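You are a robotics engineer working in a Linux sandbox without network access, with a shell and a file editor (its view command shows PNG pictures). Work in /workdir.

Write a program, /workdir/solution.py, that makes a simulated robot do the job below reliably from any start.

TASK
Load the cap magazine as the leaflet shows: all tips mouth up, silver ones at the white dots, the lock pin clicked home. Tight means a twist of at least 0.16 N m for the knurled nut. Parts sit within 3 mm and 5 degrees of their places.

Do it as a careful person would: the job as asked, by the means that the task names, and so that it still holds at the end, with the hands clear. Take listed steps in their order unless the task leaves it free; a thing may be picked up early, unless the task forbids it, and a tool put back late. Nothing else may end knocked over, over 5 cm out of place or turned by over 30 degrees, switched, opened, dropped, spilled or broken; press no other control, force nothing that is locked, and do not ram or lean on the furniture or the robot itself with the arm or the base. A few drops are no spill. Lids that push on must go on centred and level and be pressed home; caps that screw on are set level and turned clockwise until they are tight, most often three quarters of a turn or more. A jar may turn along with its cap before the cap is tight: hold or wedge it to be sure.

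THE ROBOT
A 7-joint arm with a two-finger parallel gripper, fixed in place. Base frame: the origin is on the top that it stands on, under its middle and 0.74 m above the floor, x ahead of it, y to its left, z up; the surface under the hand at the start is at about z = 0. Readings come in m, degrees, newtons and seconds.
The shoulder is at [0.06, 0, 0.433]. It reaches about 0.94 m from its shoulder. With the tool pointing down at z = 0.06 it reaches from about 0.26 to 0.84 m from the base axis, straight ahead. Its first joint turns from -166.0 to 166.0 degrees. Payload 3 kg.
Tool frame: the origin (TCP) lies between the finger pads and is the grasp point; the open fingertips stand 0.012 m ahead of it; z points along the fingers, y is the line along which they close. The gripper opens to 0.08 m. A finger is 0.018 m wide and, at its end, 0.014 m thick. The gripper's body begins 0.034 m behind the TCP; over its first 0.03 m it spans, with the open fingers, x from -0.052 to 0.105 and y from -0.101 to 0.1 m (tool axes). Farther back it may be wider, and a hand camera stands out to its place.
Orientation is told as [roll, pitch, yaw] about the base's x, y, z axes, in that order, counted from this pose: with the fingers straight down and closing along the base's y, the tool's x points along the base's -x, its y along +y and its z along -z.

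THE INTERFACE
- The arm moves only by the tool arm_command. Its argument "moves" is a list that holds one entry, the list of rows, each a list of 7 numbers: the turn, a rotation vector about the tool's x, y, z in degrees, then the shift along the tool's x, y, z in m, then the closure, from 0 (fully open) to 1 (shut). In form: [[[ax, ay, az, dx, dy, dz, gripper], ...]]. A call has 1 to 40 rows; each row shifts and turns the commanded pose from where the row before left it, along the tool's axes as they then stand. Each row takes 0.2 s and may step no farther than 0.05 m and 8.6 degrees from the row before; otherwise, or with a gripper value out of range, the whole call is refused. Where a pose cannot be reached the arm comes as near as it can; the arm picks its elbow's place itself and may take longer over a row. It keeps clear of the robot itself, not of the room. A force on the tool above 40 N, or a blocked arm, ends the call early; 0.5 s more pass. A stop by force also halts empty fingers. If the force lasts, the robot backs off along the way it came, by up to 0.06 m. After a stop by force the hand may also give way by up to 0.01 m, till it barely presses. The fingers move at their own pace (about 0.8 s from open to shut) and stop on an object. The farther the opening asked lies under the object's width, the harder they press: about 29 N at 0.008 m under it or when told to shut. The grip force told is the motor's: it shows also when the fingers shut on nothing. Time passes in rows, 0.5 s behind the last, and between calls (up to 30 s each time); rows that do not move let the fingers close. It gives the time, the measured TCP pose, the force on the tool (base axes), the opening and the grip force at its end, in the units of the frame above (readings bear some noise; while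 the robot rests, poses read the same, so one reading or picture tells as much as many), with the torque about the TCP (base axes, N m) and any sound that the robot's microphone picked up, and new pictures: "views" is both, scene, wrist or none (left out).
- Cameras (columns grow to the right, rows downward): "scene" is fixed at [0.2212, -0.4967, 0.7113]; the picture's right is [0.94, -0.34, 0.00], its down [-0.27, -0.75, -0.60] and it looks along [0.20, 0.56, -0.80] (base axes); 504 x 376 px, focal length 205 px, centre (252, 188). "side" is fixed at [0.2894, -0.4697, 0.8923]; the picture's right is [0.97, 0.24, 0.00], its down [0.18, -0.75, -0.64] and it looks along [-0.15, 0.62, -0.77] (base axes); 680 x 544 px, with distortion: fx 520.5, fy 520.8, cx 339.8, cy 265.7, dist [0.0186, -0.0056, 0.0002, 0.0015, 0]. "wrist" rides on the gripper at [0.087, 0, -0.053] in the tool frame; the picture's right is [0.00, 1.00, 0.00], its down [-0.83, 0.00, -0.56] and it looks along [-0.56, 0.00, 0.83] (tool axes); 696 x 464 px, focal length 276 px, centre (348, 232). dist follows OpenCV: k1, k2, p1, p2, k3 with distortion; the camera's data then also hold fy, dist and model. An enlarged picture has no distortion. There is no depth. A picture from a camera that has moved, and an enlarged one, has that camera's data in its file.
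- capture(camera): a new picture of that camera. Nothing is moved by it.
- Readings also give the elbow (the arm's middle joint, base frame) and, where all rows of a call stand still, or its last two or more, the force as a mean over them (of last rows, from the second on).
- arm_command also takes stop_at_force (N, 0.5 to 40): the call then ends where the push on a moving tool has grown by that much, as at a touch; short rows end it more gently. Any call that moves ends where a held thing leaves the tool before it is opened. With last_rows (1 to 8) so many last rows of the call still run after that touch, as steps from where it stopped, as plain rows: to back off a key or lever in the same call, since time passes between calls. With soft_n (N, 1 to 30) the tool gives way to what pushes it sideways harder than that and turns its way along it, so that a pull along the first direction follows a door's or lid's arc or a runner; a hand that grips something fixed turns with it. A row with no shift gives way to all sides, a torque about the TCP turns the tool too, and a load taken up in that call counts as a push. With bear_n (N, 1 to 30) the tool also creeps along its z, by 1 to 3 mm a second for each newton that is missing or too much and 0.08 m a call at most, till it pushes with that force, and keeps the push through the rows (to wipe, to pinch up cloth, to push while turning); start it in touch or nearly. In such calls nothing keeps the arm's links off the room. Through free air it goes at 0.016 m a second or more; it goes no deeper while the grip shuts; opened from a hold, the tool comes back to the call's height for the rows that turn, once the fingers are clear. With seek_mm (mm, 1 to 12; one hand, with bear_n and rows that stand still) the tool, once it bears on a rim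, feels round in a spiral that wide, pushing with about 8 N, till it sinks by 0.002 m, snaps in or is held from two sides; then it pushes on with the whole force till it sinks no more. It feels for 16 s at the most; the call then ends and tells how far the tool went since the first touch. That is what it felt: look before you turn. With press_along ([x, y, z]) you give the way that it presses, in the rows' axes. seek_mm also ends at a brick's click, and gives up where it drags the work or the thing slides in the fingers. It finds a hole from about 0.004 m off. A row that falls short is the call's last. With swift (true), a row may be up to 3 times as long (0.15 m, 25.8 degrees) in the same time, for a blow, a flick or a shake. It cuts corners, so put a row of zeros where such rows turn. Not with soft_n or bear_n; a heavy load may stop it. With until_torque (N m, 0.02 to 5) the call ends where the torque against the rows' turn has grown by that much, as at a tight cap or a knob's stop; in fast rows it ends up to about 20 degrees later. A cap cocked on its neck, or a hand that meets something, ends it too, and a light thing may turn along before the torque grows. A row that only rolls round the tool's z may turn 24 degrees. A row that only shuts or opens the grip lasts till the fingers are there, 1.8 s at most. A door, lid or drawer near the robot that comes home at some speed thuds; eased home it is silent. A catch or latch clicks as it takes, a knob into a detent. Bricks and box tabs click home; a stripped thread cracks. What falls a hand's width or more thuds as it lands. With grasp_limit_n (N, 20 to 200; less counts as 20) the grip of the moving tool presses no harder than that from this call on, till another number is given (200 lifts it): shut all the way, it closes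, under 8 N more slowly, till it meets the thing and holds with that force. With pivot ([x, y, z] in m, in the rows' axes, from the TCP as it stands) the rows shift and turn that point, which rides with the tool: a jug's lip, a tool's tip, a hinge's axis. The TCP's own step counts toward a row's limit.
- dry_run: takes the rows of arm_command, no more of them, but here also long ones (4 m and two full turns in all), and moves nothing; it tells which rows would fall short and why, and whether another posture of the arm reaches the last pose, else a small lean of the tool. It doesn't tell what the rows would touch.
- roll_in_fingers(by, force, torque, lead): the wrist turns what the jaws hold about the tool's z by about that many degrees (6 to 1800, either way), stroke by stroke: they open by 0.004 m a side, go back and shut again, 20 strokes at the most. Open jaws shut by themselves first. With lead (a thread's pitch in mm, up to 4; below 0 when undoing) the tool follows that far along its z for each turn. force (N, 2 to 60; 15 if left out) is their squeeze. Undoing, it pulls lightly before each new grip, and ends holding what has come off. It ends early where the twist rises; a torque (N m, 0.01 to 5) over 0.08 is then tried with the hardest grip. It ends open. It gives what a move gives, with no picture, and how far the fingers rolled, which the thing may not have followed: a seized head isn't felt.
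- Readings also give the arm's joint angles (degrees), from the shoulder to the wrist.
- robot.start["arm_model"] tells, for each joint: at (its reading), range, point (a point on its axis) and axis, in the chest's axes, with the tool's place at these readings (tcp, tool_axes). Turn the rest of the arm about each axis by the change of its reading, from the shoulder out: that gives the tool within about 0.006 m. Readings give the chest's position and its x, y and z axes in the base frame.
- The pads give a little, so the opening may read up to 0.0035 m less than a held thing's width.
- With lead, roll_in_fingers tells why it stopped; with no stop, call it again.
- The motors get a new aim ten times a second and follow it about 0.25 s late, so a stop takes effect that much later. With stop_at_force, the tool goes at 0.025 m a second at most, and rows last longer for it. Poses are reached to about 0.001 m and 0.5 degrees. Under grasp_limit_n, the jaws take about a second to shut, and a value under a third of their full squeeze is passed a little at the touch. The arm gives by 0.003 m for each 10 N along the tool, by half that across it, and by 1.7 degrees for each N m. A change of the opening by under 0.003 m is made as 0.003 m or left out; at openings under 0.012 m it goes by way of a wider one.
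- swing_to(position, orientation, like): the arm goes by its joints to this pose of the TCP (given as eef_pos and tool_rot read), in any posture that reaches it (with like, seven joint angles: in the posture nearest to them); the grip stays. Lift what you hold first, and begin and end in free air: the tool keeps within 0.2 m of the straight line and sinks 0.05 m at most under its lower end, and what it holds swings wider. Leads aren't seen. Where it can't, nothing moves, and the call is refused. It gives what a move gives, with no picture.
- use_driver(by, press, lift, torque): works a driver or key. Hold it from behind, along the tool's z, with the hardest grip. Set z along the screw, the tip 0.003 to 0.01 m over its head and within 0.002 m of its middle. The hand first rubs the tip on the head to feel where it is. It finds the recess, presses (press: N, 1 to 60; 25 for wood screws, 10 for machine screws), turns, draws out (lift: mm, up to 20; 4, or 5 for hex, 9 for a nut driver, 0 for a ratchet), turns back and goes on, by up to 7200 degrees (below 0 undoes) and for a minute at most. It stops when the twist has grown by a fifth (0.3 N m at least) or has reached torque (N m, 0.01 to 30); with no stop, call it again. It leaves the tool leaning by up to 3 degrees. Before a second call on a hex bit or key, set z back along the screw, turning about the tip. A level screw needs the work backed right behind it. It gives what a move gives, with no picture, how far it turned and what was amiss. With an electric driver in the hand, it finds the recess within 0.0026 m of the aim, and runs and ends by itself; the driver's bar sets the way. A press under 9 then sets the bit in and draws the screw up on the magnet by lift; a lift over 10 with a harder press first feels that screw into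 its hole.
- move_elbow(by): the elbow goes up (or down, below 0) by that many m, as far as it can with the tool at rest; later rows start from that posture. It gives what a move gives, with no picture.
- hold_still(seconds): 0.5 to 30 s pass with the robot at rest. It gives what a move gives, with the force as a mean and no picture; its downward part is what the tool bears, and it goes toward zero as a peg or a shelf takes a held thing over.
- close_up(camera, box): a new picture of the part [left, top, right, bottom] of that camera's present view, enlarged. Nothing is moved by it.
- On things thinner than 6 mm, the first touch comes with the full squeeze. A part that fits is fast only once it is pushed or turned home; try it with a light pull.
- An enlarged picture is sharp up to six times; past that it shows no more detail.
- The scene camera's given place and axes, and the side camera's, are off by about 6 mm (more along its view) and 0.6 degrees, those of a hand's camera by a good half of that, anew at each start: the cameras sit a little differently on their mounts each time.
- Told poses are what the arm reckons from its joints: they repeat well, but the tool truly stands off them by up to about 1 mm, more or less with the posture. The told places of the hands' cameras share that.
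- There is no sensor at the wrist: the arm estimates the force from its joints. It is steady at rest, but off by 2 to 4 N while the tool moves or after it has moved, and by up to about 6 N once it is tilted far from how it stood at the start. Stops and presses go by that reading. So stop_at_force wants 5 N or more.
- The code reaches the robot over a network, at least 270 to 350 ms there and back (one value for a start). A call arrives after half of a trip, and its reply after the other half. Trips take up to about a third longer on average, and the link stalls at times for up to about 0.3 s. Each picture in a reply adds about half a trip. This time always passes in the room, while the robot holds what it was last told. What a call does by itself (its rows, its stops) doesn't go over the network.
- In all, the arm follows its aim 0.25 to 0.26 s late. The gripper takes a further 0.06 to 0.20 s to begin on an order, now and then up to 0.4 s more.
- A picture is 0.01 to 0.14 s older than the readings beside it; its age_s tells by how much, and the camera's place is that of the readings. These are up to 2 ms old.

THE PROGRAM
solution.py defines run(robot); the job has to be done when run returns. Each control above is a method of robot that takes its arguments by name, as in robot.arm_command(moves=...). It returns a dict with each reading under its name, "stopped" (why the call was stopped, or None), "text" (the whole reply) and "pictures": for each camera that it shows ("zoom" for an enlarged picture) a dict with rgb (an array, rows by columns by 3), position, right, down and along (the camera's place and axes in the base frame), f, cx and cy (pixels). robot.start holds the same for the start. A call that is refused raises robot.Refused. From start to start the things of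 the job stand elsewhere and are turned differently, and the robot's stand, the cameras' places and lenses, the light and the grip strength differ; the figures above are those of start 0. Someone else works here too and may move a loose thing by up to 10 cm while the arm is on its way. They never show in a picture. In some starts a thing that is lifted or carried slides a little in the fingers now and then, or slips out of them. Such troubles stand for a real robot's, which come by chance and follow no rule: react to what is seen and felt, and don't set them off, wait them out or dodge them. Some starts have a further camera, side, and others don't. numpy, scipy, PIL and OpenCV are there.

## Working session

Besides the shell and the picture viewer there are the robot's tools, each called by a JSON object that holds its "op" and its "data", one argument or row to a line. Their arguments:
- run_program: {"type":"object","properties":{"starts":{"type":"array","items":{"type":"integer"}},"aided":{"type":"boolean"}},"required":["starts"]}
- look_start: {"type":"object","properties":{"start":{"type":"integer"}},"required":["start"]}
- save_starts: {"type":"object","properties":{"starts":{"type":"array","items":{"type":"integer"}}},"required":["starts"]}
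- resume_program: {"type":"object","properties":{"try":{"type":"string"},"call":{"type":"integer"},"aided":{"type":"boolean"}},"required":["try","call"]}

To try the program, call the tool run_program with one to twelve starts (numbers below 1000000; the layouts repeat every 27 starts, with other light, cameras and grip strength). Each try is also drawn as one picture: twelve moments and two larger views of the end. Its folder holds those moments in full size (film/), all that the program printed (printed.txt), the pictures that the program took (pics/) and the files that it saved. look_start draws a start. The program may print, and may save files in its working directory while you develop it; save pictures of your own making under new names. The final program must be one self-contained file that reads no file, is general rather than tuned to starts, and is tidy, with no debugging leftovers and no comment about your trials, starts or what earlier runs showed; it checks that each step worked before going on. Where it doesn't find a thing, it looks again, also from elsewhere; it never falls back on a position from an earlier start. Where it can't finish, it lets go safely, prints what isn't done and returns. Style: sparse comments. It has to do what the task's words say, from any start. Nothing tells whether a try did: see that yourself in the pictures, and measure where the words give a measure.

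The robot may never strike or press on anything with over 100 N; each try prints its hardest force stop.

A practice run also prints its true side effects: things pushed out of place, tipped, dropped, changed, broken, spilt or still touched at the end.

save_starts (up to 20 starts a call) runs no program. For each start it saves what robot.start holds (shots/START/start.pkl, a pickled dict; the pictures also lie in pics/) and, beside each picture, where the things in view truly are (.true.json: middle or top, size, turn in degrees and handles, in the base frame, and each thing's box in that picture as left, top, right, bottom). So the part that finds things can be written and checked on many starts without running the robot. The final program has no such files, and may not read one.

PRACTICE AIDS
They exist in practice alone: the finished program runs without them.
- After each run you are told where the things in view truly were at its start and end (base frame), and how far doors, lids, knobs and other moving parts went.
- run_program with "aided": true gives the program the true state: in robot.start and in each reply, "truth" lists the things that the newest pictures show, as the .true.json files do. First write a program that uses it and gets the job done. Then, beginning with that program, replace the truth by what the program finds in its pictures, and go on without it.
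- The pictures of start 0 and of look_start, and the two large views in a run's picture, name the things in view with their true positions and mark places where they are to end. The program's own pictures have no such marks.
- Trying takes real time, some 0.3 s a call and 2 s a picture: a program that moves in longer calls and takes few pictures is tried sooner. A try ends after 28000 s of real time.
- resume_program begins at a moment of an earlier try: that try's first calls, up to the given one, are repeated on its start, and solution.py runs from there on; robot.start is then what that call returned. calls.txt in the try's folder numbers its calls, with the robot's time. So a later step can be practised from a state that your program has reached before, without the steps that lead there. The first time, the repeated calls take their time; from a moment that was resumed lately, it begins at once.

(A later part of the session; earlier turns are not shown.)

{"op": "run_program", "data": {
  "starts": [180,181,182,183,184,185,186,187,188,189,190,191]
}}

```text
start 180: the program ran to its end; ended at 1322 s after 806 calls; force stops 0; side effects: none; picture: runs/073_start180/film.png
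truly, at the start (base frame, m): pocket wheel middle [0.083, 0.373, 0.013], turned -10.0 degrees; copper tip middle [0.219, 0.478, 0.012], turned -52.0 degrees; copper tip middle [0.101, 0.487, 0.012], turned -26.0 degrees; copper tip middle [0.246, 0.525, 0.012], turned 49.0 degrees; copper tip middle [0.132, 0.641, 0.012], turned 7.0 degrees; copper tip middle [0.391, 0.539, 0.016], turned -86.0 degrees; copper tip middle [0.387, 0.655, 0.012], turned 133.0 degrees; silver tip middle [0.258, -0.173, 0.012], turned 129.0 degrees; silver tip middle [0.19, -0.075, 0.016], turned -91.0 degrees; silver tip middle [0.399, -0.121, 0.012], turned -155.0 degrees; silver tip middle [0.23, -0.076, 0.016], turned -91.0 degrees; drum cover middle [0.226, 0.066, 0.009], turned -168.0 degrees; knurled nut middle [0.399, 0.398, 0.008], turned -85.0 degrees; lock pin middle [0.412, 0.168, 0.008], turned -130.0 degrees; copper tip block middle [0.35, 0.556, 0.008], turned -86.0 degrees
truly, at the end (base frame, m): pocket wheel middle [0.275, 0.25, 0.039], turned -91.0 degrees; copper tip middle [0.313, 0.222, 0.038], turned -102.0 degrees; copper tip middle [0.322, 0.25, 0.038], turned 14.0 degrees; copper tip middle [0.261, 0.295, 0.038], turned 90.0 degrees; copper tip middle [0.237, 0.223, 0.038], turned 26.0 degrees; copper tip middle [0.238, 0.278, 0.038], turned 23.0 degrees; copper tip middle [0.26, 0.206, 0.038], turned -176.0 degrees; silver tip middle [0.314, 0.278, 0.038], turned -1.0 degrees; silver tip middle [0.228, 0.251, 0.038], turned -91.0 degrees; silver tip middle [0.289, 0.205, 0.038], turned -145.0 degrees; silver tip middle [0.29, 0.295, 0.038], turned 9.0 degrees; drum cover middle [0.275, 0.236, 0.06], turned -90.0 degrees; knurled nut middle [0.275, 0.25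, 0.077], turned -141.0 degrees; lock pin middle [0.275, 0.17, 0.054], turned 6.0 degrees; pin block middle [0.36, 0.08, 0.011], turned -90.0 degrees; coated tip block middle [0.21, -0.095, 0.008], turned -91.0 degrees
Trying again: the wheel is no longer where it was.
Trying again: the silver tip is not seen in its place.
Trying again: the pin needs another grip.

start 181: the program ran to its end; ended at 1820 s after 1165 calls; force stops 0; side effects: none; picture: runs/073_start181/film.png
truly, at the start (base frame, m): pocket wheel middle [0.452, 0.28, 0.013], turned 12.0 degrees; copper tip middle [0.579, 0.417, 0.012], turned 117.0 degrees; copper tip middle [0.654, 0.477, 0.012], turned -26.0 degrees; copper tip middle [0.69, 0.293, 0.016], turned -133.0 degrees; copper tip middle [0.73, 0.391, 0.012], turned 57.0 degrees; copper tip middle [0.72, 0.266, 0.016], turned -133.0 degrees; copper tip middle [0.758, 0.427, 0.012], turned 95.0 degrees; silver tip middle [0.218, -0.045, 0.012], turned -165.0 degrees; silver tip middle [0.24, -0.099, 0.016], turned -135.0 degrees; silver tip middle [0.318, -0.246, 0.012], turned 139.0 degrees; silver tip middle [0.269, -0.127, 0.016], turned -135.0 degrees; drum cover middle [0.264, 0.056, 0.009], turned 131.0 degrees; knurled nut middle [0.827, 0.333, 0.008], turned 149.0 degrees; lock pin middle [0.499, -0.04, 0.008], turned -111.0 degrees; leaflet middle [0.61, -0.181, 0.133], turned -142.0 degrees; pin block middle [0.417, -0.092, 0.011], turned -135.0 degrees
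truly, at the end (base frame, m): pocket wheel middle [0.477, 0.089, 0.039], turned -137.0 degrees; copper tip middle [0.431, 0.098, 0.038], turned -111.0 degrees; copper tip middle [0.5, 0.13, 0.038], turned -6.0 degrees; copper tip middle [0.483, 0.042, 0.038], turned -5.0 degrees; copper tip middle [0.435, 0.069, 0.038], turned 169.0 degrees; copper tip middle [0.51, 0.054, 0.038], turned -54.0 degrees; copper tip middle [0.471, 0.135, 0.038], turned -85.0 degrees; silver tip middle [0.445, 0.123, 0.038], turned 145.0 degrees; silver tip middle [0.52, 0.109, 0.038], turned 95.0 degrees; silver tip middle [0.455, 0.047, 0.038], turned -126.0 degrees; silver tip middle [0.524, 0.08, 0.038], turned 105.0 degrees; drum cover middle [0.467, 0.079, 0.06], turned -135.0 degrees; knurled nut middle [0.477, 0.089, 0.077], turned 65.0 degrees; lock pin middle [0.421, 0.032, 0.054], turned 22.0 degrees; pin block middle [0.417, -0.092, 0.011], turned -135.0 degrees; leaflet middle [0.61, -0.181, 0.133], turned -142.0 degrees
Trying again: a tip leans in its pocket.
Trying again: the silver tip slipped out of the fingers.
Trying again: the copper tip was not gripped well.
Trying again: the copper tip slipped out of the fingers.
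Trying again: the nut slipped out of the fingers.
Trying again: the nut has to be found again.
Trying again: the nut has to be found again.
Trying again: the arm was stopped on its way (the held thing left the tool; the commanded pose is now the measured one).

start 182: the program ran to its end; ended at 1205 s after 697 calls; force stops 0; side effects: none; picture: runs/073_start182/film.png
truly, at the start (base frame, m): pocket wheel middle [0.08, 0.356, 0.013], turned -27.0 degrees; copper tip middle [0.253, 0.41, 0.012], turned 98.0 degrees; copper tip middle [0.055, 0.481, 0.012], turned 40.0 degrees; copper tip middle [0.26, 0.55, 0.016], turned -90.0 degrees; copper tip middle [0.26, 0.59, 0.016], turned -90.0 degrees; copper tip middle [0.349, 0.417, 0.012], turned 36.0 degrees; copper tip middle [0.303, 0.633, 0.012], turned 127.0 degrees; silver tip middle [0.389, -0.143, 0.012], turned 29.0 degrees; silver tip middle [0.372, -0.043, 0.012], turned 11.0 degrees; drum cover middle [0.217, 0.067, 0.009], turned -164.0 degrees; knurled nut middle [0.245, 0.468, 0.008], turned -107.0 degrees; lock pin middle [0.487, 0.021, 0.008], turned -63.0 degrees; copper tip block middle [0.26, 0.57, 0.008], turned -90.0 degrees
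truly, at the end (base frame, m): pocket wheel middle [0.275, 0.25, 0.039], turned -90.0 degrees; copper tip middle [0.322, 0.249, 0.038], turned 17.0 degrees; copper tip middle [0.26, 0.295, 0.038], turned 48.0 degrees; copper tip middle [0.237, 0.277, 0.038], turned -169.0 degrees; copper tip middle [0.236, 0.223, 0.038], turned 58.0 degrees; copper tip middle [0.312, 0.222, 0.038], turned -174.0 degrees; copper tip middle [0.26, 0.206, 0.038], turned 177.0 degrees; silver tip middle [0.227, 0.25, 0.038], turned 6.0 degrees; silver tip middle [0.289, 0.205, 0.038], turned 120.0 degrees; silver tip middle [0.313, 0.277, 0.038], turned 41.0 degrees; drum cover middle [0.275, 0.236, 0.06], turned -90.0 degrees; knurled nut middle [0.275, 0.25, 0.077], turned -177.0 degrees; lock pin middle [0.275, 0.17, 0.054], turned -21.0 degrees; pin block middle [0.36, 0.08, 0.011], turned -90.0 degrees; leaflet middle [0.544, 0.304, 0.133], turned -81.0 degrees; coated tip block middle [0.179, -0.09, 0.008], turned -86.0 degrees
Trying again: the pin needs another grip.

start 183: the program ran to its end; ended at 1261 s after 728 calls; force stops 0; side effects: none; picture: runs/073_start183/film.png
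truly, at the start (base frame, m): pocket wheel middle [0.461, 0.302, 0.013], turned 130.0 degrees; copper tip middle [0.558, 0.437, 0.016], turned -146.0 degrees; copper tip middle [0.591, 0.459, 0.016], turned -146.0 degrees; copper tip middle [0.674, 0.116, 0.012], turned 92.0 degrees; copper tip middle [0.704, 0.31, 0.012], turned 106.0 degrees; copper tip middle [0.766, 0.243, 0.012], turned -30.0 degrees; copper tip middle [0.643, 0.233, 0.012], turned -38.0 degrees; silver tip middle [0.206, 0.077, 0.012], turned 127.0 degrees; silver tip middle [0.234, -0.123, 0.016], turned -117.0 degrees; silver tip middle [0.286, -0.248, 0.012], turned 71.0 degrees; silver tip middle [0.404, -0.211, 0.012], turned -119.0 degrees; drum cover middle [0.313, -0.022, 0.009], turned 155.0 degrees; knurled nut middle [0.669, 0.477, 0.008], turned 149.0 degrees; lock pin middle [0.348, -0.176, 0.008], turned 165.0 degrees; copper tip block middle [0.596, 0.415, 0.008], turned -146.0 degrees
truly, at the end (base frame, m): pocket wheel middle [0.477, 0.088, 0.039], turned -136.0 degrees; copper tip middle [0.499, 0.13, 0.038], turned 63.0 degrees; copper tip middle [0.471, 0.135, 0.038], turned -116.0 degrees; copper tip middle [0.484, 0.041, 0.038], turned 82.0 degrees; copper tip middle [0.431, 0.096, 0.038], turned 126.0 degrees; copper tip middle [0.435, 0.067, 0.038], turned -120.0 degrees; copper tip middle [0.51, 0.054, 0.038], turned 41.0 degrees; silver tip middle [0.519, 0.109, 0.038], turned -163.0 degrees; silver tip middle [0.524, 0.08, 0.038], turned 103.0 degrees; silver tip middle [0.455, 0.046, 0.038], turned -150.0 degrees; silver tip middle [0.445, 0.122, 0.038], turned -41.0 degrees; drum cover middle [0.467, 0.078, 0.06], turned -135.0 degrees; knurled nut middle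 [0.477, 0.088, 0.077], turned 124.0 degrees; lock pin middle [0.421, 0.032, 0.054], turned -54.0 degrees; pin block middle [0.417, -0.092, 0.011], turned -135.0 degrees; leaflet middle [0.673, -0.124, 0.133], turned -126.0 degrees
Trying again: the silver tip is no longer where it was.

start 184: the program ran to its end; ended at 1274 s after 750 calls; force stops 0; side effects: none; picture: runs/073_start184/film.png
truly, at the start (base frame, m): pocket wheel middle [0.704, 0.183, 0.013], turned -139.0 degrees; copper tip middle [0.528, 0.398, 0.012], turned -135.0 degrees; copper tip middle [0.665, 0.272, 0.012], turned -114.0 degrees; copper tip middle [0.625, 0.285, 0.012], turned -63.0 degrees; copper tip middle [0.734, 0.354, 0.016], turned -142.0 degrees; copper tip middle [0.727, 0.298, 0.016], turned -142.0 degrees; copper tip middle [0.759, 0.323, 0.016], turned -142.0 degrees; silver tip middle [0.269, -0.216, 0.012], turned -73.0 degrees; silver tip middle [0.21, -0.084, 0.016], turned -127.0 degrees; silver tip middle [0.293, -0.268, 0.012], turned -106.0 degrees; silver tip middle [0.316, -0.195, 0.012], turned -58.0 degrees; drum cover middle [0.277, 0.009, 0.009], turned 148.0 degrees; knurled nut middle [0.786, 0.418, 0.008], turned 49.0 degrees; lock pin middle [0.515, -0.2, 0.008], turned -180.0 degrees; pin block middle [0.417, -0.092, 0.011], turned -135.0 degrees; leaflet middle [0.772, -0.057, 0.133], turned -134.0 degrees
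truly, at the end (base frame, m): pocket wheel middle [0.477, 0.089, 0.039], turned -136.0 degrees; copper tip middle [0.51, 0.055, 0.038], turned -94.0 degrees; copper tip middle [0.499, 0.131, 0.038], turned -64.0 degrees; copper tip middle [0.484, 0.043, 0.038], turned -92.0 degrees; copper tip middle [0.431, 0.097, 0.038], turned -111.0 degrees; copper tip middle [0.47, 0.136, 0.038], turned 148.0 degrees; copper tip middle [0.435, 0.069, 0.038], turned 130.0 degrees; silver tip middle [0.519, 0.11, 0.038], turned 47.0 degrees; silver tip middle [0.444, 0.123, 0.038], turned -148.0 degrees; silver tip middle [0.455, 0.048, 0.038], turned -15.0 degrees; silver tip middle [0.524, 0.081, 0.038], turned -29.0 degrees; drum cover middle [0.467, 0.079, 0.06], turned -135.0 degrees; knurled nut middle [0.477, 0.089, 0.077], turned -3.0 degrees; lock pin middle [0.421, 0.032, 0.054], turned -70.0 degrees; pin block middle [0.417, -0.092, 0.011], turned -135.0 degrees; coated tip block middle [0.215, -0.112, 0.008], turned -127.0 degrees
Trying again: the nut needs another grip.
Trying again: the pin needs another grip.

start 185: the program ran to its end; ended at 1704 s after 1045 calls; force stops 0; side effects: none; picture: runs/073_start185/film.png
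truly, at the start (base frame, m): pocket wheel middle [0.408, 0.085, 0.013], turned 37.0 degrees; copper tip middle [0.21, 0.102, 0.012], turned -151.0 degrees; copper tip middle [0.151, 0.247, 0.012], turned 165.0 degrees; copper tip middle [0.295, 0.034, 0.012], turned 119.0 degrees; copper tip middle [0.14, 0.366, 0.016], turned 16.0 degrees; copper tip middle [0.168, 0.415, 0.016], turned 16.0 degrees; copper tip middle [0.129, 0.404, 0.016], turned 16.0 degrees; silver tip middle [0.844, 0.236, 0.012], turned -82.0 degrees; silver tip middle [0.805, 0.347, 0.016], turned -6.0 degrees; silver tip middle [0.771, 0.27, 0.012], turned 15.0 degrees; silver tip middle [0.81, 0.386, 0.016], turned -6.0 degrees; drum cover middle [0.614, 0.104, 0.009], turned -54.0 degrees; knurled nut middle [0.529, 0.436, 0.008], turned -53.0 degrees; lock pin middle [0.455, 0.427, 0.008], turned -43.0 degrees; leaflet middle [0.449, 0.591, 0.133], turned 2.0 degrees; copper tip block middle [0.159, 0.371, 0.008], turned 16.0 degrees
truly, at the end (base frame, m): pocket wheel middle [0.5, 0.275, 0.039], turned 1.0 degrees; copper tip middle [0.529, 0.237, 0.038], turned -162.0 degrees; copper tip middle [0.545, 0.261, 0.038], turned -99.0 degrees; copper tip middle [0.473, 0.236, 0.038], turned -43.0 degrees; copper tip middle [0.528, 0.313, 0.038], turned -5.0 degrees; copper tip middle [0.5, 0.322, 0.038], turned 46.0 degrees; copper tip middle [0.456, 0.26, 0.038], turned 36.0 degrees; silver tip middle [0.472, 0.313, 0.038], turned -111.0 degrees; silver tip middle [0.455, 0.289, 0.038], turned -16.0 degrees; silver tip middle [0.545, 0.29, 0.038], turned 13.0 degrees; silver tip middle [0.501, 0.228, 0.038], turned 34.0 degrees; drum cover middle [0.514, 0.275, 0.06], turned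 0.0 degrees; knurled nut middle [0.5, 0.275, 0.077], turned -64.0 degrees; lock pin middle [0.58, 0.275, 0.054], turned 123.0 degrees; pin block middle [0.67, 0.36, 0.011], turned 0.0 degrees; leaflet middle [0.583, 0.583, 0.133], turned 7.0 degrees
Trying again: the arm was stopped on its way (the held thing left the tool; the commanded pose is now the measured one).
Trying again: the copper tip needs another grip.
Trying again: the pin needs another grip.
Trying again: the arm was stopped on its way (the held thing left the tool; the commanded pose is now the measured one).
Trying again: the pin slipped out of the fingers.
Trying again: the pin has to be found again.

start 186: the program ran to its end; ended at 1171 s after 731 calls; force stops 1, the hardest at 40 N; side effects: none; picture: runs/073_start186/film.png
truly, at the start (base frame, m): pocket wheel middle [0.221, 0.562, 0.013], turned -156.0 degrees; copper tip middle [0.059, 0.596, 0.012], turned 69.0 degrees; copper tip middle [0.058, 0.733, 0.012], turned 163.0 degrees; copper tip middle [0.346, 0.632, 0.012], turned 174.0 degrees; copper tip middle [0.144, 0.746, 0.012], turned 90.0 degrees; copper tip middle [0.463, 0.611, 0.012], turned -55.0 degrees; copper tip middle [0.212, 0.787, 0.012], turned 66.0 degrees; silver tip middle [0.26, 0.008, 0.012], turned 40.0 degrees; silver tip middle [0.24, 0.1, 0.016], turned -90.0 degrees; silver tip middle [0.436, 0.083, 0.012], turned 22.0 degrees; silver tip middle [0.365, 0.144, 0.012], turned 87.0 degrees; drum cover middle [0.212, 0.211, 0.009], turned -157.0 degrees; knurled nut middle [0.383, 0.551, 0.008], turned -169.0 degrees; lock pin middle [0.38, 0.297, 0.008], turned 25.0 degrees
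truly, at the end (base frame, m): pocket wheel middle [0.275, 0.4, 0.039], turned -91.0 degrees; copper tip middle [0.313, 0.372, 0.038], turned -163.0 degrees; copper tip middle [0.261, 0.445, 0.038], turned -167.0 degrees; copper tip middle [0.322, 0.4, 0.038], turned 64.0 degrees; copper tip middle [0.237, 0.429, 0.038], turned 161.0 degrees; copper tip middle [0.236, 0.373, 0.038], turned 115.0 degrees; copper tip middle [0.26, 0.355, 0.038], turned -34.0 degrees; silver tip middle [0.228, 0.401, 0.038], turned 22.0 degrees; silver tip middle [0.29, 0.445, 0.038], turned -180.0 degrees; silver tip middle [0.313, 0.427, 0.038], turned 11.0 degrees; silver tip middle [0.289, 0.355, 0.038], turned 97.0 degrees; drum cover middle [0.275, 0.386, 0.06], turned -90.0 degrees; knurled nut middle [0.275, 0.4, 0.077], turned -156.0 degrees; lock pin middle [0.275, 0.32, 0.054], turned 67.0 degrees; pin block middle [0.36, 0.23, 0.011], turned -90.0 degrees; leaflet middle [0.555, 0.336, 0.133], turned -80.0 degrees
Trying again: the pin needs another grip.

start 187: the program ran to its end; ended at 1215 s after 715 calls; force stops 0; side effects: none; picture: runs/073_start187/film.png
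truly, at the start (base frame, m): pocket wheel middle [0.551, -0.003, 0.013], turned -133.0 degrees; copper tip middle [0.505, 0.18, 0.016], turned -132.0 degrees; copper tip middle [0.351, 0.273, 0.012], turned -119.0 degrees; copper tip middle [0.535, 0.153, 0.016], turned -132.0 degrees; copper tip middle [0.561, 0.183, 0.016], turned -132.0 degrees; copper tip middle [0.565, 0.127, 0.016], turned -132.0 degrees; copper tip middle [0.69, 0.188, 0.012], turned 136.0 degrees; silver tip middle [0.033, -0.352, 0.012], turned -138.0 degrees; silver tip middle [0.084, -0.316, 0.012], turned 167.0 degrees; silver tip middle [0.096, -0.26, 0.012], turned 113.0 degrees; drum cover middle [0.171, -0.164, 0.009], turned 155.0 degrees; knurled nut middle [0.466, 0.094, 0.008], turned -78.0 degrees; lock pin middle [0.401, -0.247, 0.008], turned -97.0 degrees; leaflet middle [0.55, -0.3, 0.133], turned -133.0 degrees; pin block middle [0.276, -0.233, 0.011], turned -135.0 degrees
truly, at the end (base frame, m): pocket wheel middle [0.336, -0.053, 0.039], turned -137.0 degrees; copper tip middle [0.368, -0.086, 0.038], turned 139.0 degrees; copper tip middle [0.289, -0.044, 0.038], turned -58.0 degrees; copper tip middle [0.358, -0.011, 0.038], turned 49.0 degrees; copper tip middle [0.329, -0.006, 0.038], turned 160.0 degrees; copper tip middle [0.342, -0.1, 0.038], turned -6.0 degrees; copper tip middle [0.293, -0.073, 0.038], turned -13.0 degrees; silver tip middle [0.313, -0.094, 0.038], turned 7.0 degrees; silver tip middle [0.303, -0.019, 0.038], turned -48.0 degrees; silver tip middle [0.382, -0.061, 0.038], turned -100.0 degrees; silver tip middle [0.378, -0.032, 0.038], turned -137.0 degrees; drum cover middle [0.326, -0.063, 0.06], turned -135.0 degrees; knurled nut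 middle [0.336, -0.053, 0.077], turned 17.0 degrees; lock pin middle [0.279, -0.11, 0.054], turned -38.0 degrees; pin block middle [0.276, -0.233, 0.011], turned -135.0 degrees; leaflet middle [0.55, -0.3, 0.133], turned -133.0 degrees
Trying again: the pin needs another grip.

start 188: the program ran to its end; ended at 1187 s after 682 calls; force stops 0; side effects: none; picture: runs/073_start188/film.png
truly, at the start (base frame, m): pocket wheel middle [0.096, 0.481, 0.013], turned -34.0 degrees; copper tip middle [0.248, 0.521, 0.012], turned -109.0 degrees; copper tip middle [0.059, 0.597, 0.012], turned -141.0 degrees; copper tip middle [0.273, 0.605, 0.016], turned -94.0 degrees; copper tip middle [0.255, 0.692, 0.012], turned 42.0 degrees; copper tip middle [0.286, 0.485, 0.012], turned -65.0 degrees; copper tip middle [0.309, 0.691, 0.012], turned -115.0 degrees; silver tip middle [0.177, -0.105, 0.012], turned 163.0 degrees; silver tip middle [0.24, 0.0, 0.016], turned -90.0 degrees; silver tip middle [0.279, -0.065, 0.012], turned -44.0 degrees; silver tip middle [0.28, 0.0, 0.016], turned -90.0 degrees; drum cover middle [0.237, 0.105, 0.009], turned -160.0 degrees; knurled nut middle [0.506, 0.511, 0.008], turned 120.0 degrees; lock pin middle [0.39, 0.343, 0.008], turned -108.0 degrees; copper tip block middle [0.275, 0.625, 0.008], turned -94.0 degrees
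truly, at the end (base frame, m): pocket wheel middle [0.275, 0.3, 0.039], turned -91.0 degrees; copper tip middle [0.323, 0.299, 0.038], turned -58.0 degrees; copper tip middle [0.238, 0.328, 0.038], turned 99.0 degrees; copper tip middle [0.262, 0.345, 0.038], turned 165.0 degrees; copper tip middle [0.237, 0.272, 0.038], turned 43.0 degrees; copper tip middle [0.313, 0.272, 0.038], turned 75.0 degrees; copper tip middle [0.26, 0.255, 0.038], turned -45.0 degrees; silver tip middle [0.228, 0.3, 0.038], turned -16.0 degrees; silver tip middle [0.314, 0.327, 0.038], turned 82.0 degrees; silver tip middle [0.29, 0.344, 0.038], turned -26.0 degrees; silver tip middle [0.289, 0.255, 0.038], turned -31.0 degrees; drum cover middle [0.275, 0.286, 0.06], turned -90.0 degrees; knurled nut middle [0.275, 0.3, 0.077], turned 124.0 degrees; lock pin middle [0.275, 0.22, 0.054], turned -7.0 degrees; pin block middle [0.36, 0.13, 0.011], turned -90.0 degrees; coated tip block middle [0.26, -0.02, 0.008], turned -90.0 degrees

start 189: the program ran to its end; ended at 1397 s after 798 calls; force stops 0; side effects: none; picture: runs/073_start189/film.png
truly, at the start (base frame, m): pocket wheel middle [0.132, 0.306, 0.013], turned -45.0 degrees; copper tip middle [0.204, 0.45, 0.012], turned 34.0 degrees; copper tip middle [0.319, 0.648, 0.012], turned -71.0 degrees; copper tip middle [0.264, 0.512, 0.016], turned -94.0 degrees; copper tip middle [0.266, 0.552, 0.016], turned -94.0 degrees; copper tip middle [0.303, 0.509, 0.016], turned -94.0 degrees; copper tip middle [0.215, 0.664, 0.012], turned 104.0 degrees; silver tip middle [0.158, -0.121, 0.012], turned 87.0 degrees; silver tip middle [0.113, -0.149, 0.012], turned 6.0 degrees; silver tip middle [0.224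, -0.204, 0.012], turned 5.0 degrees; silver tip middle [0.419, -0.07, 0.012], turned -32.0 degrees; drum cover middle [0.237, 0.005, 0.009], turned -160.0 degrees; knurled nut middle [0.466, 0.049, 0.008], turned 4.0 degrees; lock pin middle [0.375, 0.044, 0.008], turned 65.0 degrees; leaflet middle [0.523, 0.333, 0.133], turned -71.0 degrees; copper tip block middle [0.265, 0.532, 0.008], turned -94.0 degrees
truly, at the end (base frame, m): pocket wheel middle [0.275, 0.2, 0.039], turned -91.0 degrees; copper tip middle [0.312, 0.172, 0.038], turned 165.0 degrees; copper tip middle [0.259, 0.156, 0.038], turned 40.0 degrees; copper tip middle [0.26, 0.245, 0.038], turned -74.0 degrees; copper tip middle [0.237, 0.228, 0.038], turned -155.0 degrees; copper tip middle [0.321, 0.199, 0.038], turned 146.0 degrees; copper tip middle [0.236, 0.173, 0.038], turned 65.0 degrees; silver tip middle [0.29, 0.244, 0.038], turned -143.0 degrees; silver tip middle [0.313, 0.227, 0.038], turned 136.0 degrees; silver tip middle [0.228, 0.2, 0.038], turned 132.0 degrees; silver tip middle [0.288, 0.155, 0.038], turned -152.0 degrees; drum cover middle [0.275, 0.186, 0.06], turned -90.0 degrees; knurled nut middle [0.275, 0.2, 0.077], turned 126.0 degrees; lock pin middle [0.275, 0.12, 0.054], turned 15.0 degrees; pin block middle [0.356, -0.012, 0.011], turned -82.0 degrees; coated tip block middle [0.26, -0.12, 0.008], turned -90.0 degrees
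Trying again: the silver tip is no longer where it was.
Trying again: the silver tip needs another grip.
Trying again: the pin needs another grip.

start 190: the program ran to its end; ended at 1238 s after 704 calls; force stops 0; side effects: none; picture: runs/073_start190/film.png
truly, at the start (base frame, m): pocket wheel middle [0.405, 0.374, 0.013], turned 170.0 degrees; copper tip middle [0.559, 0.486, 0.012], turned -95.0 degrees; copper tip middle [0.485, 0.487, 0.012], turned 52.0 degrees; copper tip middle [0.573, 0.352, 0.012], turned -121.0 degrees; copper tip middle [0.744, 0.39, 0.016], turned -171.0 degrees; copper tip middle [0.583, 0.416, 0.012], turned -8.0 degrees; copper tip middle [0.75, 0.351, 0.016], turned -171.0 degrees; silver tip middle [0.16, -0.073, 0.012], turned 50.0 degrees; silver tip middle [0.208, -0.028, 0.016], turned -124.0 degrees; silver tip middle [0.246, -0.25, 0.012], turned -111.0 degrees; silver tip middle [0.242, -0.05, 0.016], turned -124.0 degrees; drum cover middle [0.298, 0.071, 0.009], turned 150.0 degrees; knurled nut middle [0.665, 0.25, 0.008], turned -55.0 degrees; lock pin middle [0.373, -0.102, 0.008], turned -104.0 degrees; leaflet middle [0.671, -0.069, 0.133], turned -124.0 degrees; pin block middle [0.417, -0.021, 0.011], turned -135.0 degrees
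truly, at the end (base frame, m): pocket wheel middle [0.477, 0.159, 0.039], turned -134.0 degrees; copper tip middle [0.468, 0.206, 0.038], turned -45.0 degrees; copper tip middle [0.51, 0.127, 0.038], turned 99.0 degrees; copper tip middle [0.485, 0.113, 0.038], turned -161.0 degrees; copper tip middle [0.435, 0.138, 0.038], turned -101.0 degrees; copper tip middle [0.497, 0.201, 0.038], turned 22.0 degrees; copper tip middle [0.43, 0.166, 0.038], turned 79.0 degrees; silver tip middle [0.443, 0.192, 0.038], turned 130.0 degrees; silver tip middle [0.519, 0.181, 0.038], turned -55.0 degrees; silver tip middle [0.456, 0.117, 0.038], turned -49.0 degrees; silver tip middle [0.523, 0.152, 0.038], turned -154.0 degrees; drum cover middle [0.467, 0.149, 0.06], turned -135.0 degrees; knurled nut middle [0.477, 0.159, 0.077], turned -51.0 degrees; lock pin middle [0.421, 0.103, 0.054], turned -70.0 degrees; pin block middle [0.417, -0.021, 0.011], turned -135.0 degrees; leaflet middle [0.671, -0.069, 0.133], turned -124.0 degrees
Trying again: the pin needs another grip.

start 191: the program ran to its end; ended at 1361 s after 820 calls; force stops 0; side effects: none; picture: runs/073_start191/film.png
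truly, at the start (base frame, m): pocket wheel middle [0.317, 0.459, 0.013], turned -29.0 degrees; copper tip middle [0.116, 0.525, 0.012], turned 22.0 degrees; copper tip middle [0.311, 0.79, 0.012], turned 56.0 degrees; copper tip middle [0.26, 0.6, 0.016], turned -90.0 degrees; copper tip middle [0.321, 0.673, 0.012], turned -55.0 degrees; copper tip middle [0.388, 0.62, 0.012], turned -59.0 degrees; copper tip middle [0.321, 0.724, 0.012], turned 123.0 degrees; silver tip middle [0.251, -0.144, 0.012], turned 155.0 degrees; silver tip middle [0.32, -0.047, 0.012], turned -122.0 degrees; silver tip middle [0.366, 0.006, 0.012], turned -102.0 degrees; drum cover middle [0.237, 0.105, 0.009], turned -160.0 degrees; knurled nut middle [0.488, 0.537, 0.008], turned 36.0 degrees; lock pin middle [0.39, 0.204, 0.008], turned 56.0 degrees; copper tip block middle [0.26, 0.62, 0.008], turned -90.0 degrees
truly, at the end (base frame, m): pocket wheel middle [0.275, 0.3, 0.039], turned -91.0 degrees; copper tip middle [0.313, 0.272, 0.038], turned -29.0 degrees; copper tip middle [0.26, 0.256, 0.038], turned 107.0 degrees; copper tip middle [0.323, 0.299, 0.038], turned -18.0 degrees; copper tip middle [0.238, 0.329, 0.038], turned -47.0 degrees; copper tip middle [0.262, 0.345, 0.038], turned -11.0 degrees; copper tip middle [0.237, 0.273, 0.038], turned -47.0 degrees; silver tip middle [0.29, 0.345, 0.038], turned -125.0 degrees; silver tip middle [0.228, 0.301, 0.038], turned -38.0 degrees; silver tip middle [0.314, 0.327, 0.038], turned 168.0 degrees; silver tip middle [0.289, 0.255, 0.038], turned -2.0 degrees; drum cover middle [0.275, 0.286, 0.06], turned -90.0 degrees; knurled nut middle [0.275, 0.3, 0.077], turned 37.0 degrees; lock pin middle [0.275, 0.22, 0.054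], turned -25.0 degrees; pin block middle [0.36, 0.13, 0.011], turned -90.0 degrees; leaflet middle [0.534, 0.187, 0.133], turned -94.0 degrees
Trying again: the arm does not reach that pose.
Trying again: the arm does not reach that pose.
Trying again: the cover is no longer where it was.
Trying again: the pin needs another grip.
```

```bash
cd /workdir && cat dev/check.py && python3 dev/check.py 073
```

```text
import sys,glob,json,cv2,numpy as np,re
run=sys.argv[1]; tiles=[]; pins=[]
for d in sorted(glob.glob(f'runs/{run}_start*')):
    calls=[l.split() for l in open(d+'/calls.txt')]
    pics=sorted(glob.glob(d+'/pics/*.png'),key=lambda f:int(re.search(r'/(\d+)_',f[len(d):])[1]))
    pics=[p for p in pics if 'zoom' in p or 'wrist' in p]
    shots=[c for c in calls if c[-1] in ('capture','close_up')]
    pics=pics[len(pics)-len(shots):]
    roll=([int(c[0]) for c in calls if c[-1]=='roll_in_fingers']+[10**6])[0]
    J=[json.load(open(p[:-3]+'json')) for p in pics]
    J=[j.get('camera',j) for j in J]
    z=np.array([j['position'][2] for j in J]); f=np.array([j['f'] for j in J]); n=np.array([int(s[0]) for s in shots])
    over=[i for i in range(len(pics)-10) if n[i]<roll and 0.2<z[i]<0.27 and np.ptp(z[i:i+11])<0.001 and f[i]<f[i+1]]
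    k=over[-1]
    while abs(z[k-1]-z[k])<0.001: k-=1
    im=cv2.imread(pics[k]); im=cv2.resize(im[:,116:580],(340,340),interpolation=cv2.INTER_AREA)
    cv2.putText(im,d.split('start')[1],(5,25),0,0.8,(0,255,255),2); tiles.append(im)
    caps=[int(c[0]) for c in calls if c[-1]=='capture']; groups=[c for a,c in zip(caps,caps[1:]) if c-a>45 and c>90]
    print(d[5:],'re-surveys at calls',groups)
    for g in groups:
        k=int(np.searchsorted(n,g))-1
        while abs(z[k-1]-z[k])<0.001: k-=1
        row=[]
        for i in (k-2,k-1):
            im=cv2.resize(cv2.imread(pics[i]),(270,180),interpolation=cv2.INTER_AREA); cv2.putText(im,f"{d.split('start')[1]}:{n[i]}",(5,20),0,0.6,(0,255,255),2); row.append(im)
        pins.append(np.hstack(row))
        print('    ',n[k-1],' '.join(c[-1][:5] for c in calls[n[k-1]:n[k]]))
while len(tiles)%4: tiles.append(0*tiles[0])
cv2.imwrite('tmp/o.png',np.vstack([np.hstack(tiles[i:i+4]) for i in range(0,len(tiles),4)]))
while len(pins)%3: pins.append(0*pins[0])
cv2.imwrite('tmp/p.png',np.vstack([np.hstack(pins[i:i+3]) for i in range(0,len(pins),3)]))
073_start180 re-surveys at calls [311]
     291 arm_c hold_ arm_c swing swing hold_ close
073_start181 re-surveys at calls [286, 388, 520, 748, 819, 923, 1090]
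     257 arm_c hold_ arm_c hold_ arm_c hold_ arm_c arm_c hold_ arm_c arm_c hold_ hold_ swing hold_ close
     357 arm_c hold_ arm_c hold_ arm_c hold_ arm_c arm_c arm_c hold_ arm_c arm_c hold_ arm_c swing swing hold_ close
     489 arm_c hold_ arm_c hold_ arm_c hold_ arm_c arm_c arm_c hold_ arm_c arm_c hold_ hold_ swing swing hold_ close
     726 arm_c hold_ arm_c hold_ arm_c hold_ arm_c arm_c arm_c hold_ arm_c arm_c hold_ hold_ swing swing hold_ close
     798 arm_c hold_ arm_c hold_ arm_c hold_ arm_c arm_c arm_c arm_c arm_c hold_ arm_c swing swing hold_ close
     908 arm_c hold_ arm_c arm_c arm_c arm_c hold_ arm_c swing hold_ close
     1081 swing hold_ swing hold_ close
073_start182 re-surveys at calls []
073_start183 re-surveys at calls [119]
     98 arm_c hold_ arm_c swing swing swing hold_ close
073_start184 re-surveys at calls []
073_start185 re-surveys at calls [472, 786, 906]
     453 swing hold_ swing swing hold_ close
     776 swing swing hold_ swing hold_ close
     886 arm_c hold_ arm_c hold_ arm_c hold_ arm_c arm_c arm_c arm_c arm_c hold_ arm_c swing hold_ close
073_start186 re-surveys at calls []
073_start187 re-surveys at calls []
073_start188 re-surveys at calls []
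073_start189 re-surveys at calls [145]
     125 arm_c hold_ arm_c swing swing hold_ close
073_start190 re-surveys at calls []
073_start191 re-surveys at calls [516]
     496 arm_c hold_ arm_c swing hold_ close
```

View /workdir/runs/073_start185/film.png

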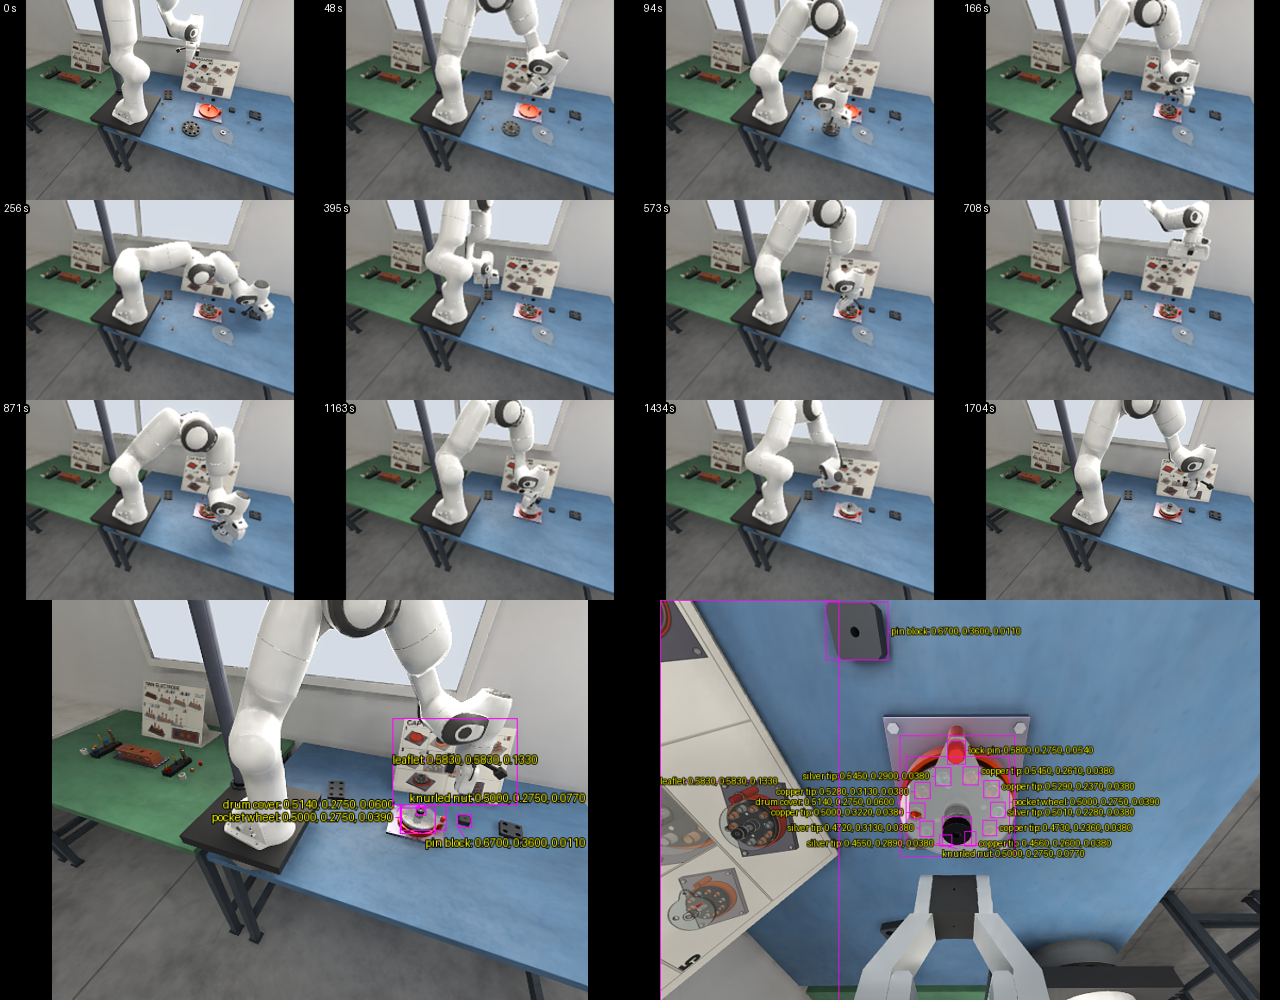

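```bash
cd /workdir && ls runs/073_start185 runs/073_start185/film && sed -n 1,175p runs/073_start185/calls.txt | awk '{printf "%s | ", $0} END {print ""}' && cat dev/seen.py
```

```text
runs/073_start185:
calls.txt
film
film.png
pics
printed.txt
solution.py

runs/073_start185/film:
00_0s.png
01_48s.png
02_94s.png
03_166s.png
04_256s.png
05_395s.png
06_573s.png
07_708s.png
08_871s.png
09_1163s.png
10_1434s.png
11_1704s.png
1 1.3 s arm_command | 2 3.8 s swing_to | 3 5.3 s hold_still | 4 5.8 s capture | 5 6.5 s close_up | 6 9.3 s swing_to | 7 10.7 s hold_still | 8 11.1 s capture | 9 12.7 s close_up | 10 15.1 s swing_to | 11 16.5 s hold_still | 12 17.0 s close_up | 13 19.0 s swing_to | 14 20.4 s hold_still | 15 20.8 s close_up | 16 24.0 s swing_to | 17 25.4 s hold_still | 18 25.8 s close_up | 19 28.3 s swing_to | 20 30.8 s swing_to | 21 32.1 s hold_still | 22 32.5 s close_up | 23 36.1 s swing_to | 24 39.3 s swing_to | 25 42.2 s swing_to | 26 43.7 s hold_still | 27 44.0 s close_up | 28 45.8 s swing_to | 29 47.2 s hold_still | 30 47.6 s close_up | 31 51.7 s swing_to | 32 53.2 s hold_still | 33 53.5 s capture | 34 54.2 s close_up | 35 55.2 s close_up | 36 56.2 s close_up | 37 57.0 s close_up | 38 57.9 s close_up | 39 59.2 s close_up | 40 60.0 s close_up | 41 60.9 s close_up | 42 61.6 s close_up | 43 62.5 s close_up | 44 63.3 s close_up | 45 65.9 s swing_to | 46 67.3 s hold_still | 47 67.8 s capture | 48 68.5 s close_up | 49 69.2 s close_up | 50 70.1 s close_up | 51 70.7 s close_up | 52 71.5 s close_up | 53 74.0 s swing_to | 54 75.5 s hold_still | 55 75.9 s capture | 56 76.5 s close_up | 57 79.8 s arm_command | 58 83.0 s swing_to | 59 83.4 s dry_run | 60 85.9 s arm_command | 61 86.3 s close_up | 62 87.6 s arm_command | 63 89.0 s hold_still | 64 90.2 s arm_command | 65 91.6 s hold_still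 | 66 92.8 s arm_command | 67 94.1 s hold_still | 68 95.3 s arm_command | 69 98.0 s arm_command | 70 99.4 s arm_command | 71 100.8 s hold_still | 72 102.1 s arm_command | 73 104.0 s arm_command | 74 105.5 s hold_still | 75 105.9 s close_up | 76 108.9 s swing_to | 77 110.1 s swing_to | 78 110.5 s dry_run | 79 111.9 s hold_still | 80 112.3 s close_up | 81 115.1 s arm_command | 82 116.5 s hold_still | 83 116.8 s close_up | 84 118.6 s arm_command | 85 120.1 s hold_still | 86 121.2 s arm_command | 87 122.8 s hold_still | 88 123.9 s arm_command | 89 125.3 s hold_still | 90 126.4 s arm_command | 91 130.9 s arm_command | 92 132.3 s hold_still | 93 133.6 s arm_command | 94 135.9 s arm_command | 95 136.3 s close_up | 96 138.3 s arm_command | 97 141.2 s arm_command | 98 144.3 s swing_to | 99 144.8 s dry_run | 100 147.3 s arm_command | 101 147.7 s close_up | 102 149.0 s arm_command | 103 150.5 s hold_still | 104 153.2 s arm_command | 105 154.7 s arm_command | 106 156.1 s hold_still | 107 157.4 s arm_command | 108 159.3 s arm_command | 109 160.7 s hold_still | 110 161.1 s close_up | 111 164.2 s swing_to | 112 164.6 s dry_run | 113 166.0 s hold_still | 114 166.3 s close_up | 115 169.1 s arm_command | 116 170.5 s hold_still | 117 170.9 s close_up | 118 172.3 s arm_command | 119 173.7 s hold_still | 120 175.0 s arm_command | 121 176.4 s hold_still | 122 177.5 s arm_command | 123 178.9 s hold_still | 124 180.0 s arm_command | 125 183.1 s arm_command | 126 184.4 s hold_still | 127 186.1 s arm_command | 128 187.7 s arm_command | 129 188.1 s close_up | 130 190.1 s arm_command | 131 192.8 s arm_command | 132 195.6 s swing_to | 133 196.0 s dry_run | 134 198.7 s arm_command | 135 199.1 s close_up | 136 200.5 s arm_command | 137 201.9 s hold_still | 138 204.6 s arm_command | 139 206.1 s arm_command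 | 140 207.5 s hold_still | 141 208.8 s arm_command | 142 210.8 s arm_command | 143 212.1 s hold_still | 144 212.5 s close_up | 145 216.0 s swing_to | 146 217.7 s swing_to | 147 218.1 s dry_run | 148 219.5 s hold_still | 149 219.9 s close_up | 150 222.8 s arm_command | 151 224.2 s hold_still | 152 224.6 s close_up | 153 226.0 s arm_command | 154 227.4 s hold_still | 155 228.5 s arm_command | 156 229.9 s hold_still | 157 231.0 s arm_command | 158 232.4 s hold_still | 159 233.5 s arm_command | 160 236.6 s arm_command | 161 238.1 s hold_still | 162 239.3 s arm_command | 163 240.8 s arm_command | 164 241.2 s close_up | 165 243.1 s arm_command | 166 245.8 s arm_command | 167 249.0 s swing_to | 168 249.4 s dry_run | 169 251.9 s arm_command | 170 252.3 s close_up | 171 253.6 s arm_command | 172 255.1 s hold_still | 173 256.2 s arm_command | 174 257.6 s hold_still | 175 258.6 s arm_command | 
# python3 dev/seen.py RUN n n ... -> tmp/o.png, pictures of a clean run by call number
import sys,glob,re,cv2,numpy as np,json
d=glob.glob('runs/'+sys.argv[1])[0]
calls=[l.split() for l in open(d+'/calls.txt')]
pics=sorted(glob.glob(d+'/pics/*.png'),key=lambda f:int(re.search(r'/(\d+)_',f[len(d):])[1]))
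pics=[p for p in pics if 'zoom' in p or 'wrist' in p]
shots=[c for c in calls if c[-1] in ('capture','close_up')]
P={int(s[0]):p for s,p in zip(shots,pics[len(pics)-len(shots):])}
T=[]
for n in map(int,sys.argv[2:]):
    im=cv2.resize(cv2.imread(P[n]),(464,309),interpolation=cv2.INTER_AREA); cv2.putText(im,str(n),(5,20),0,0.6,(0,255,255),2); T.append(im)
    j=json.load(open(P[n][:-3]+'json')); print(n,j['position'],j['along'])
while len(T)%3: T.append(0*T[0])
cv2.imwrite('tmp/o.png',np.vstack([np.hstack(T[i:i+3]) for i in range(0,len(T),3)]))
```

View /workdir/tmp/o.png

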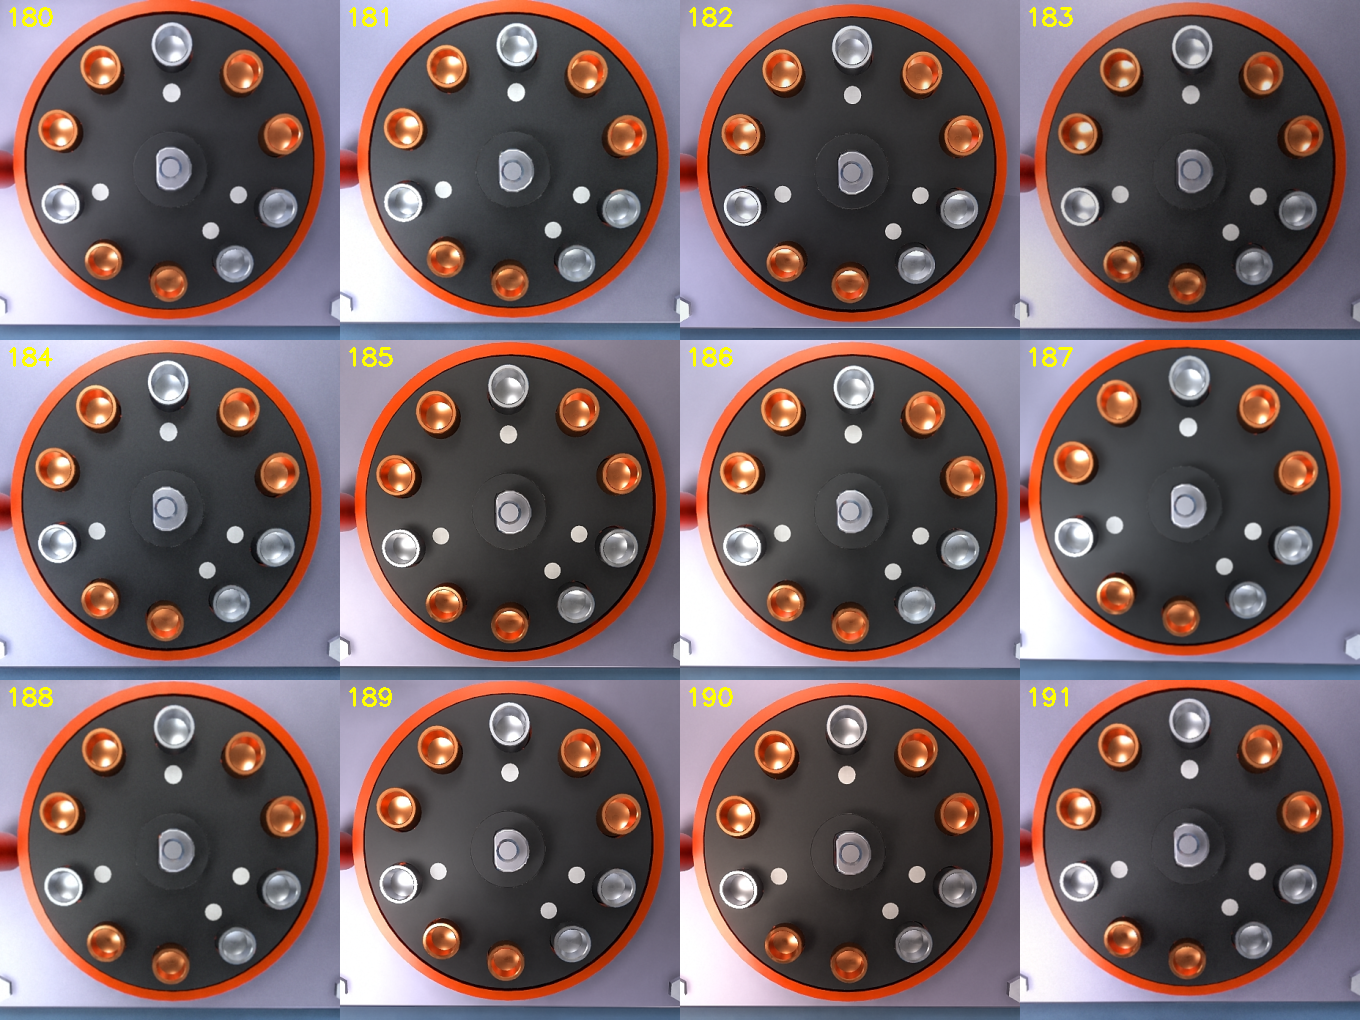

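```bash
cd /workdir && python3 - <<'E'
import cv2,glob,numpy as np
fs=sorted(glob.glob('runs/073_start185/film/*.png'))
T=[]
for f in fs:
    im=cv2.imread(f); h,w=im.shape[:2]
    c=im[int(.15*h):int(.8*h),int(.45*w):]
    c=cv2.resize(c,(400,int(400*c.shape[0]/c.shape[1])),interpolation=cv2.INTER_CUBIC)
    cv2.putText(c,f.split('/')[-1][:-4],(5,20),0,0.6,(0,255,255),2); T.append(c)
print(im.shape)
cv2.imwrite('tmp/o.png',np.vstack([np.hstack(T[i:i+4]) for i in range(0,12,4)]))
E
```

```text
(400, 640, 3)
```

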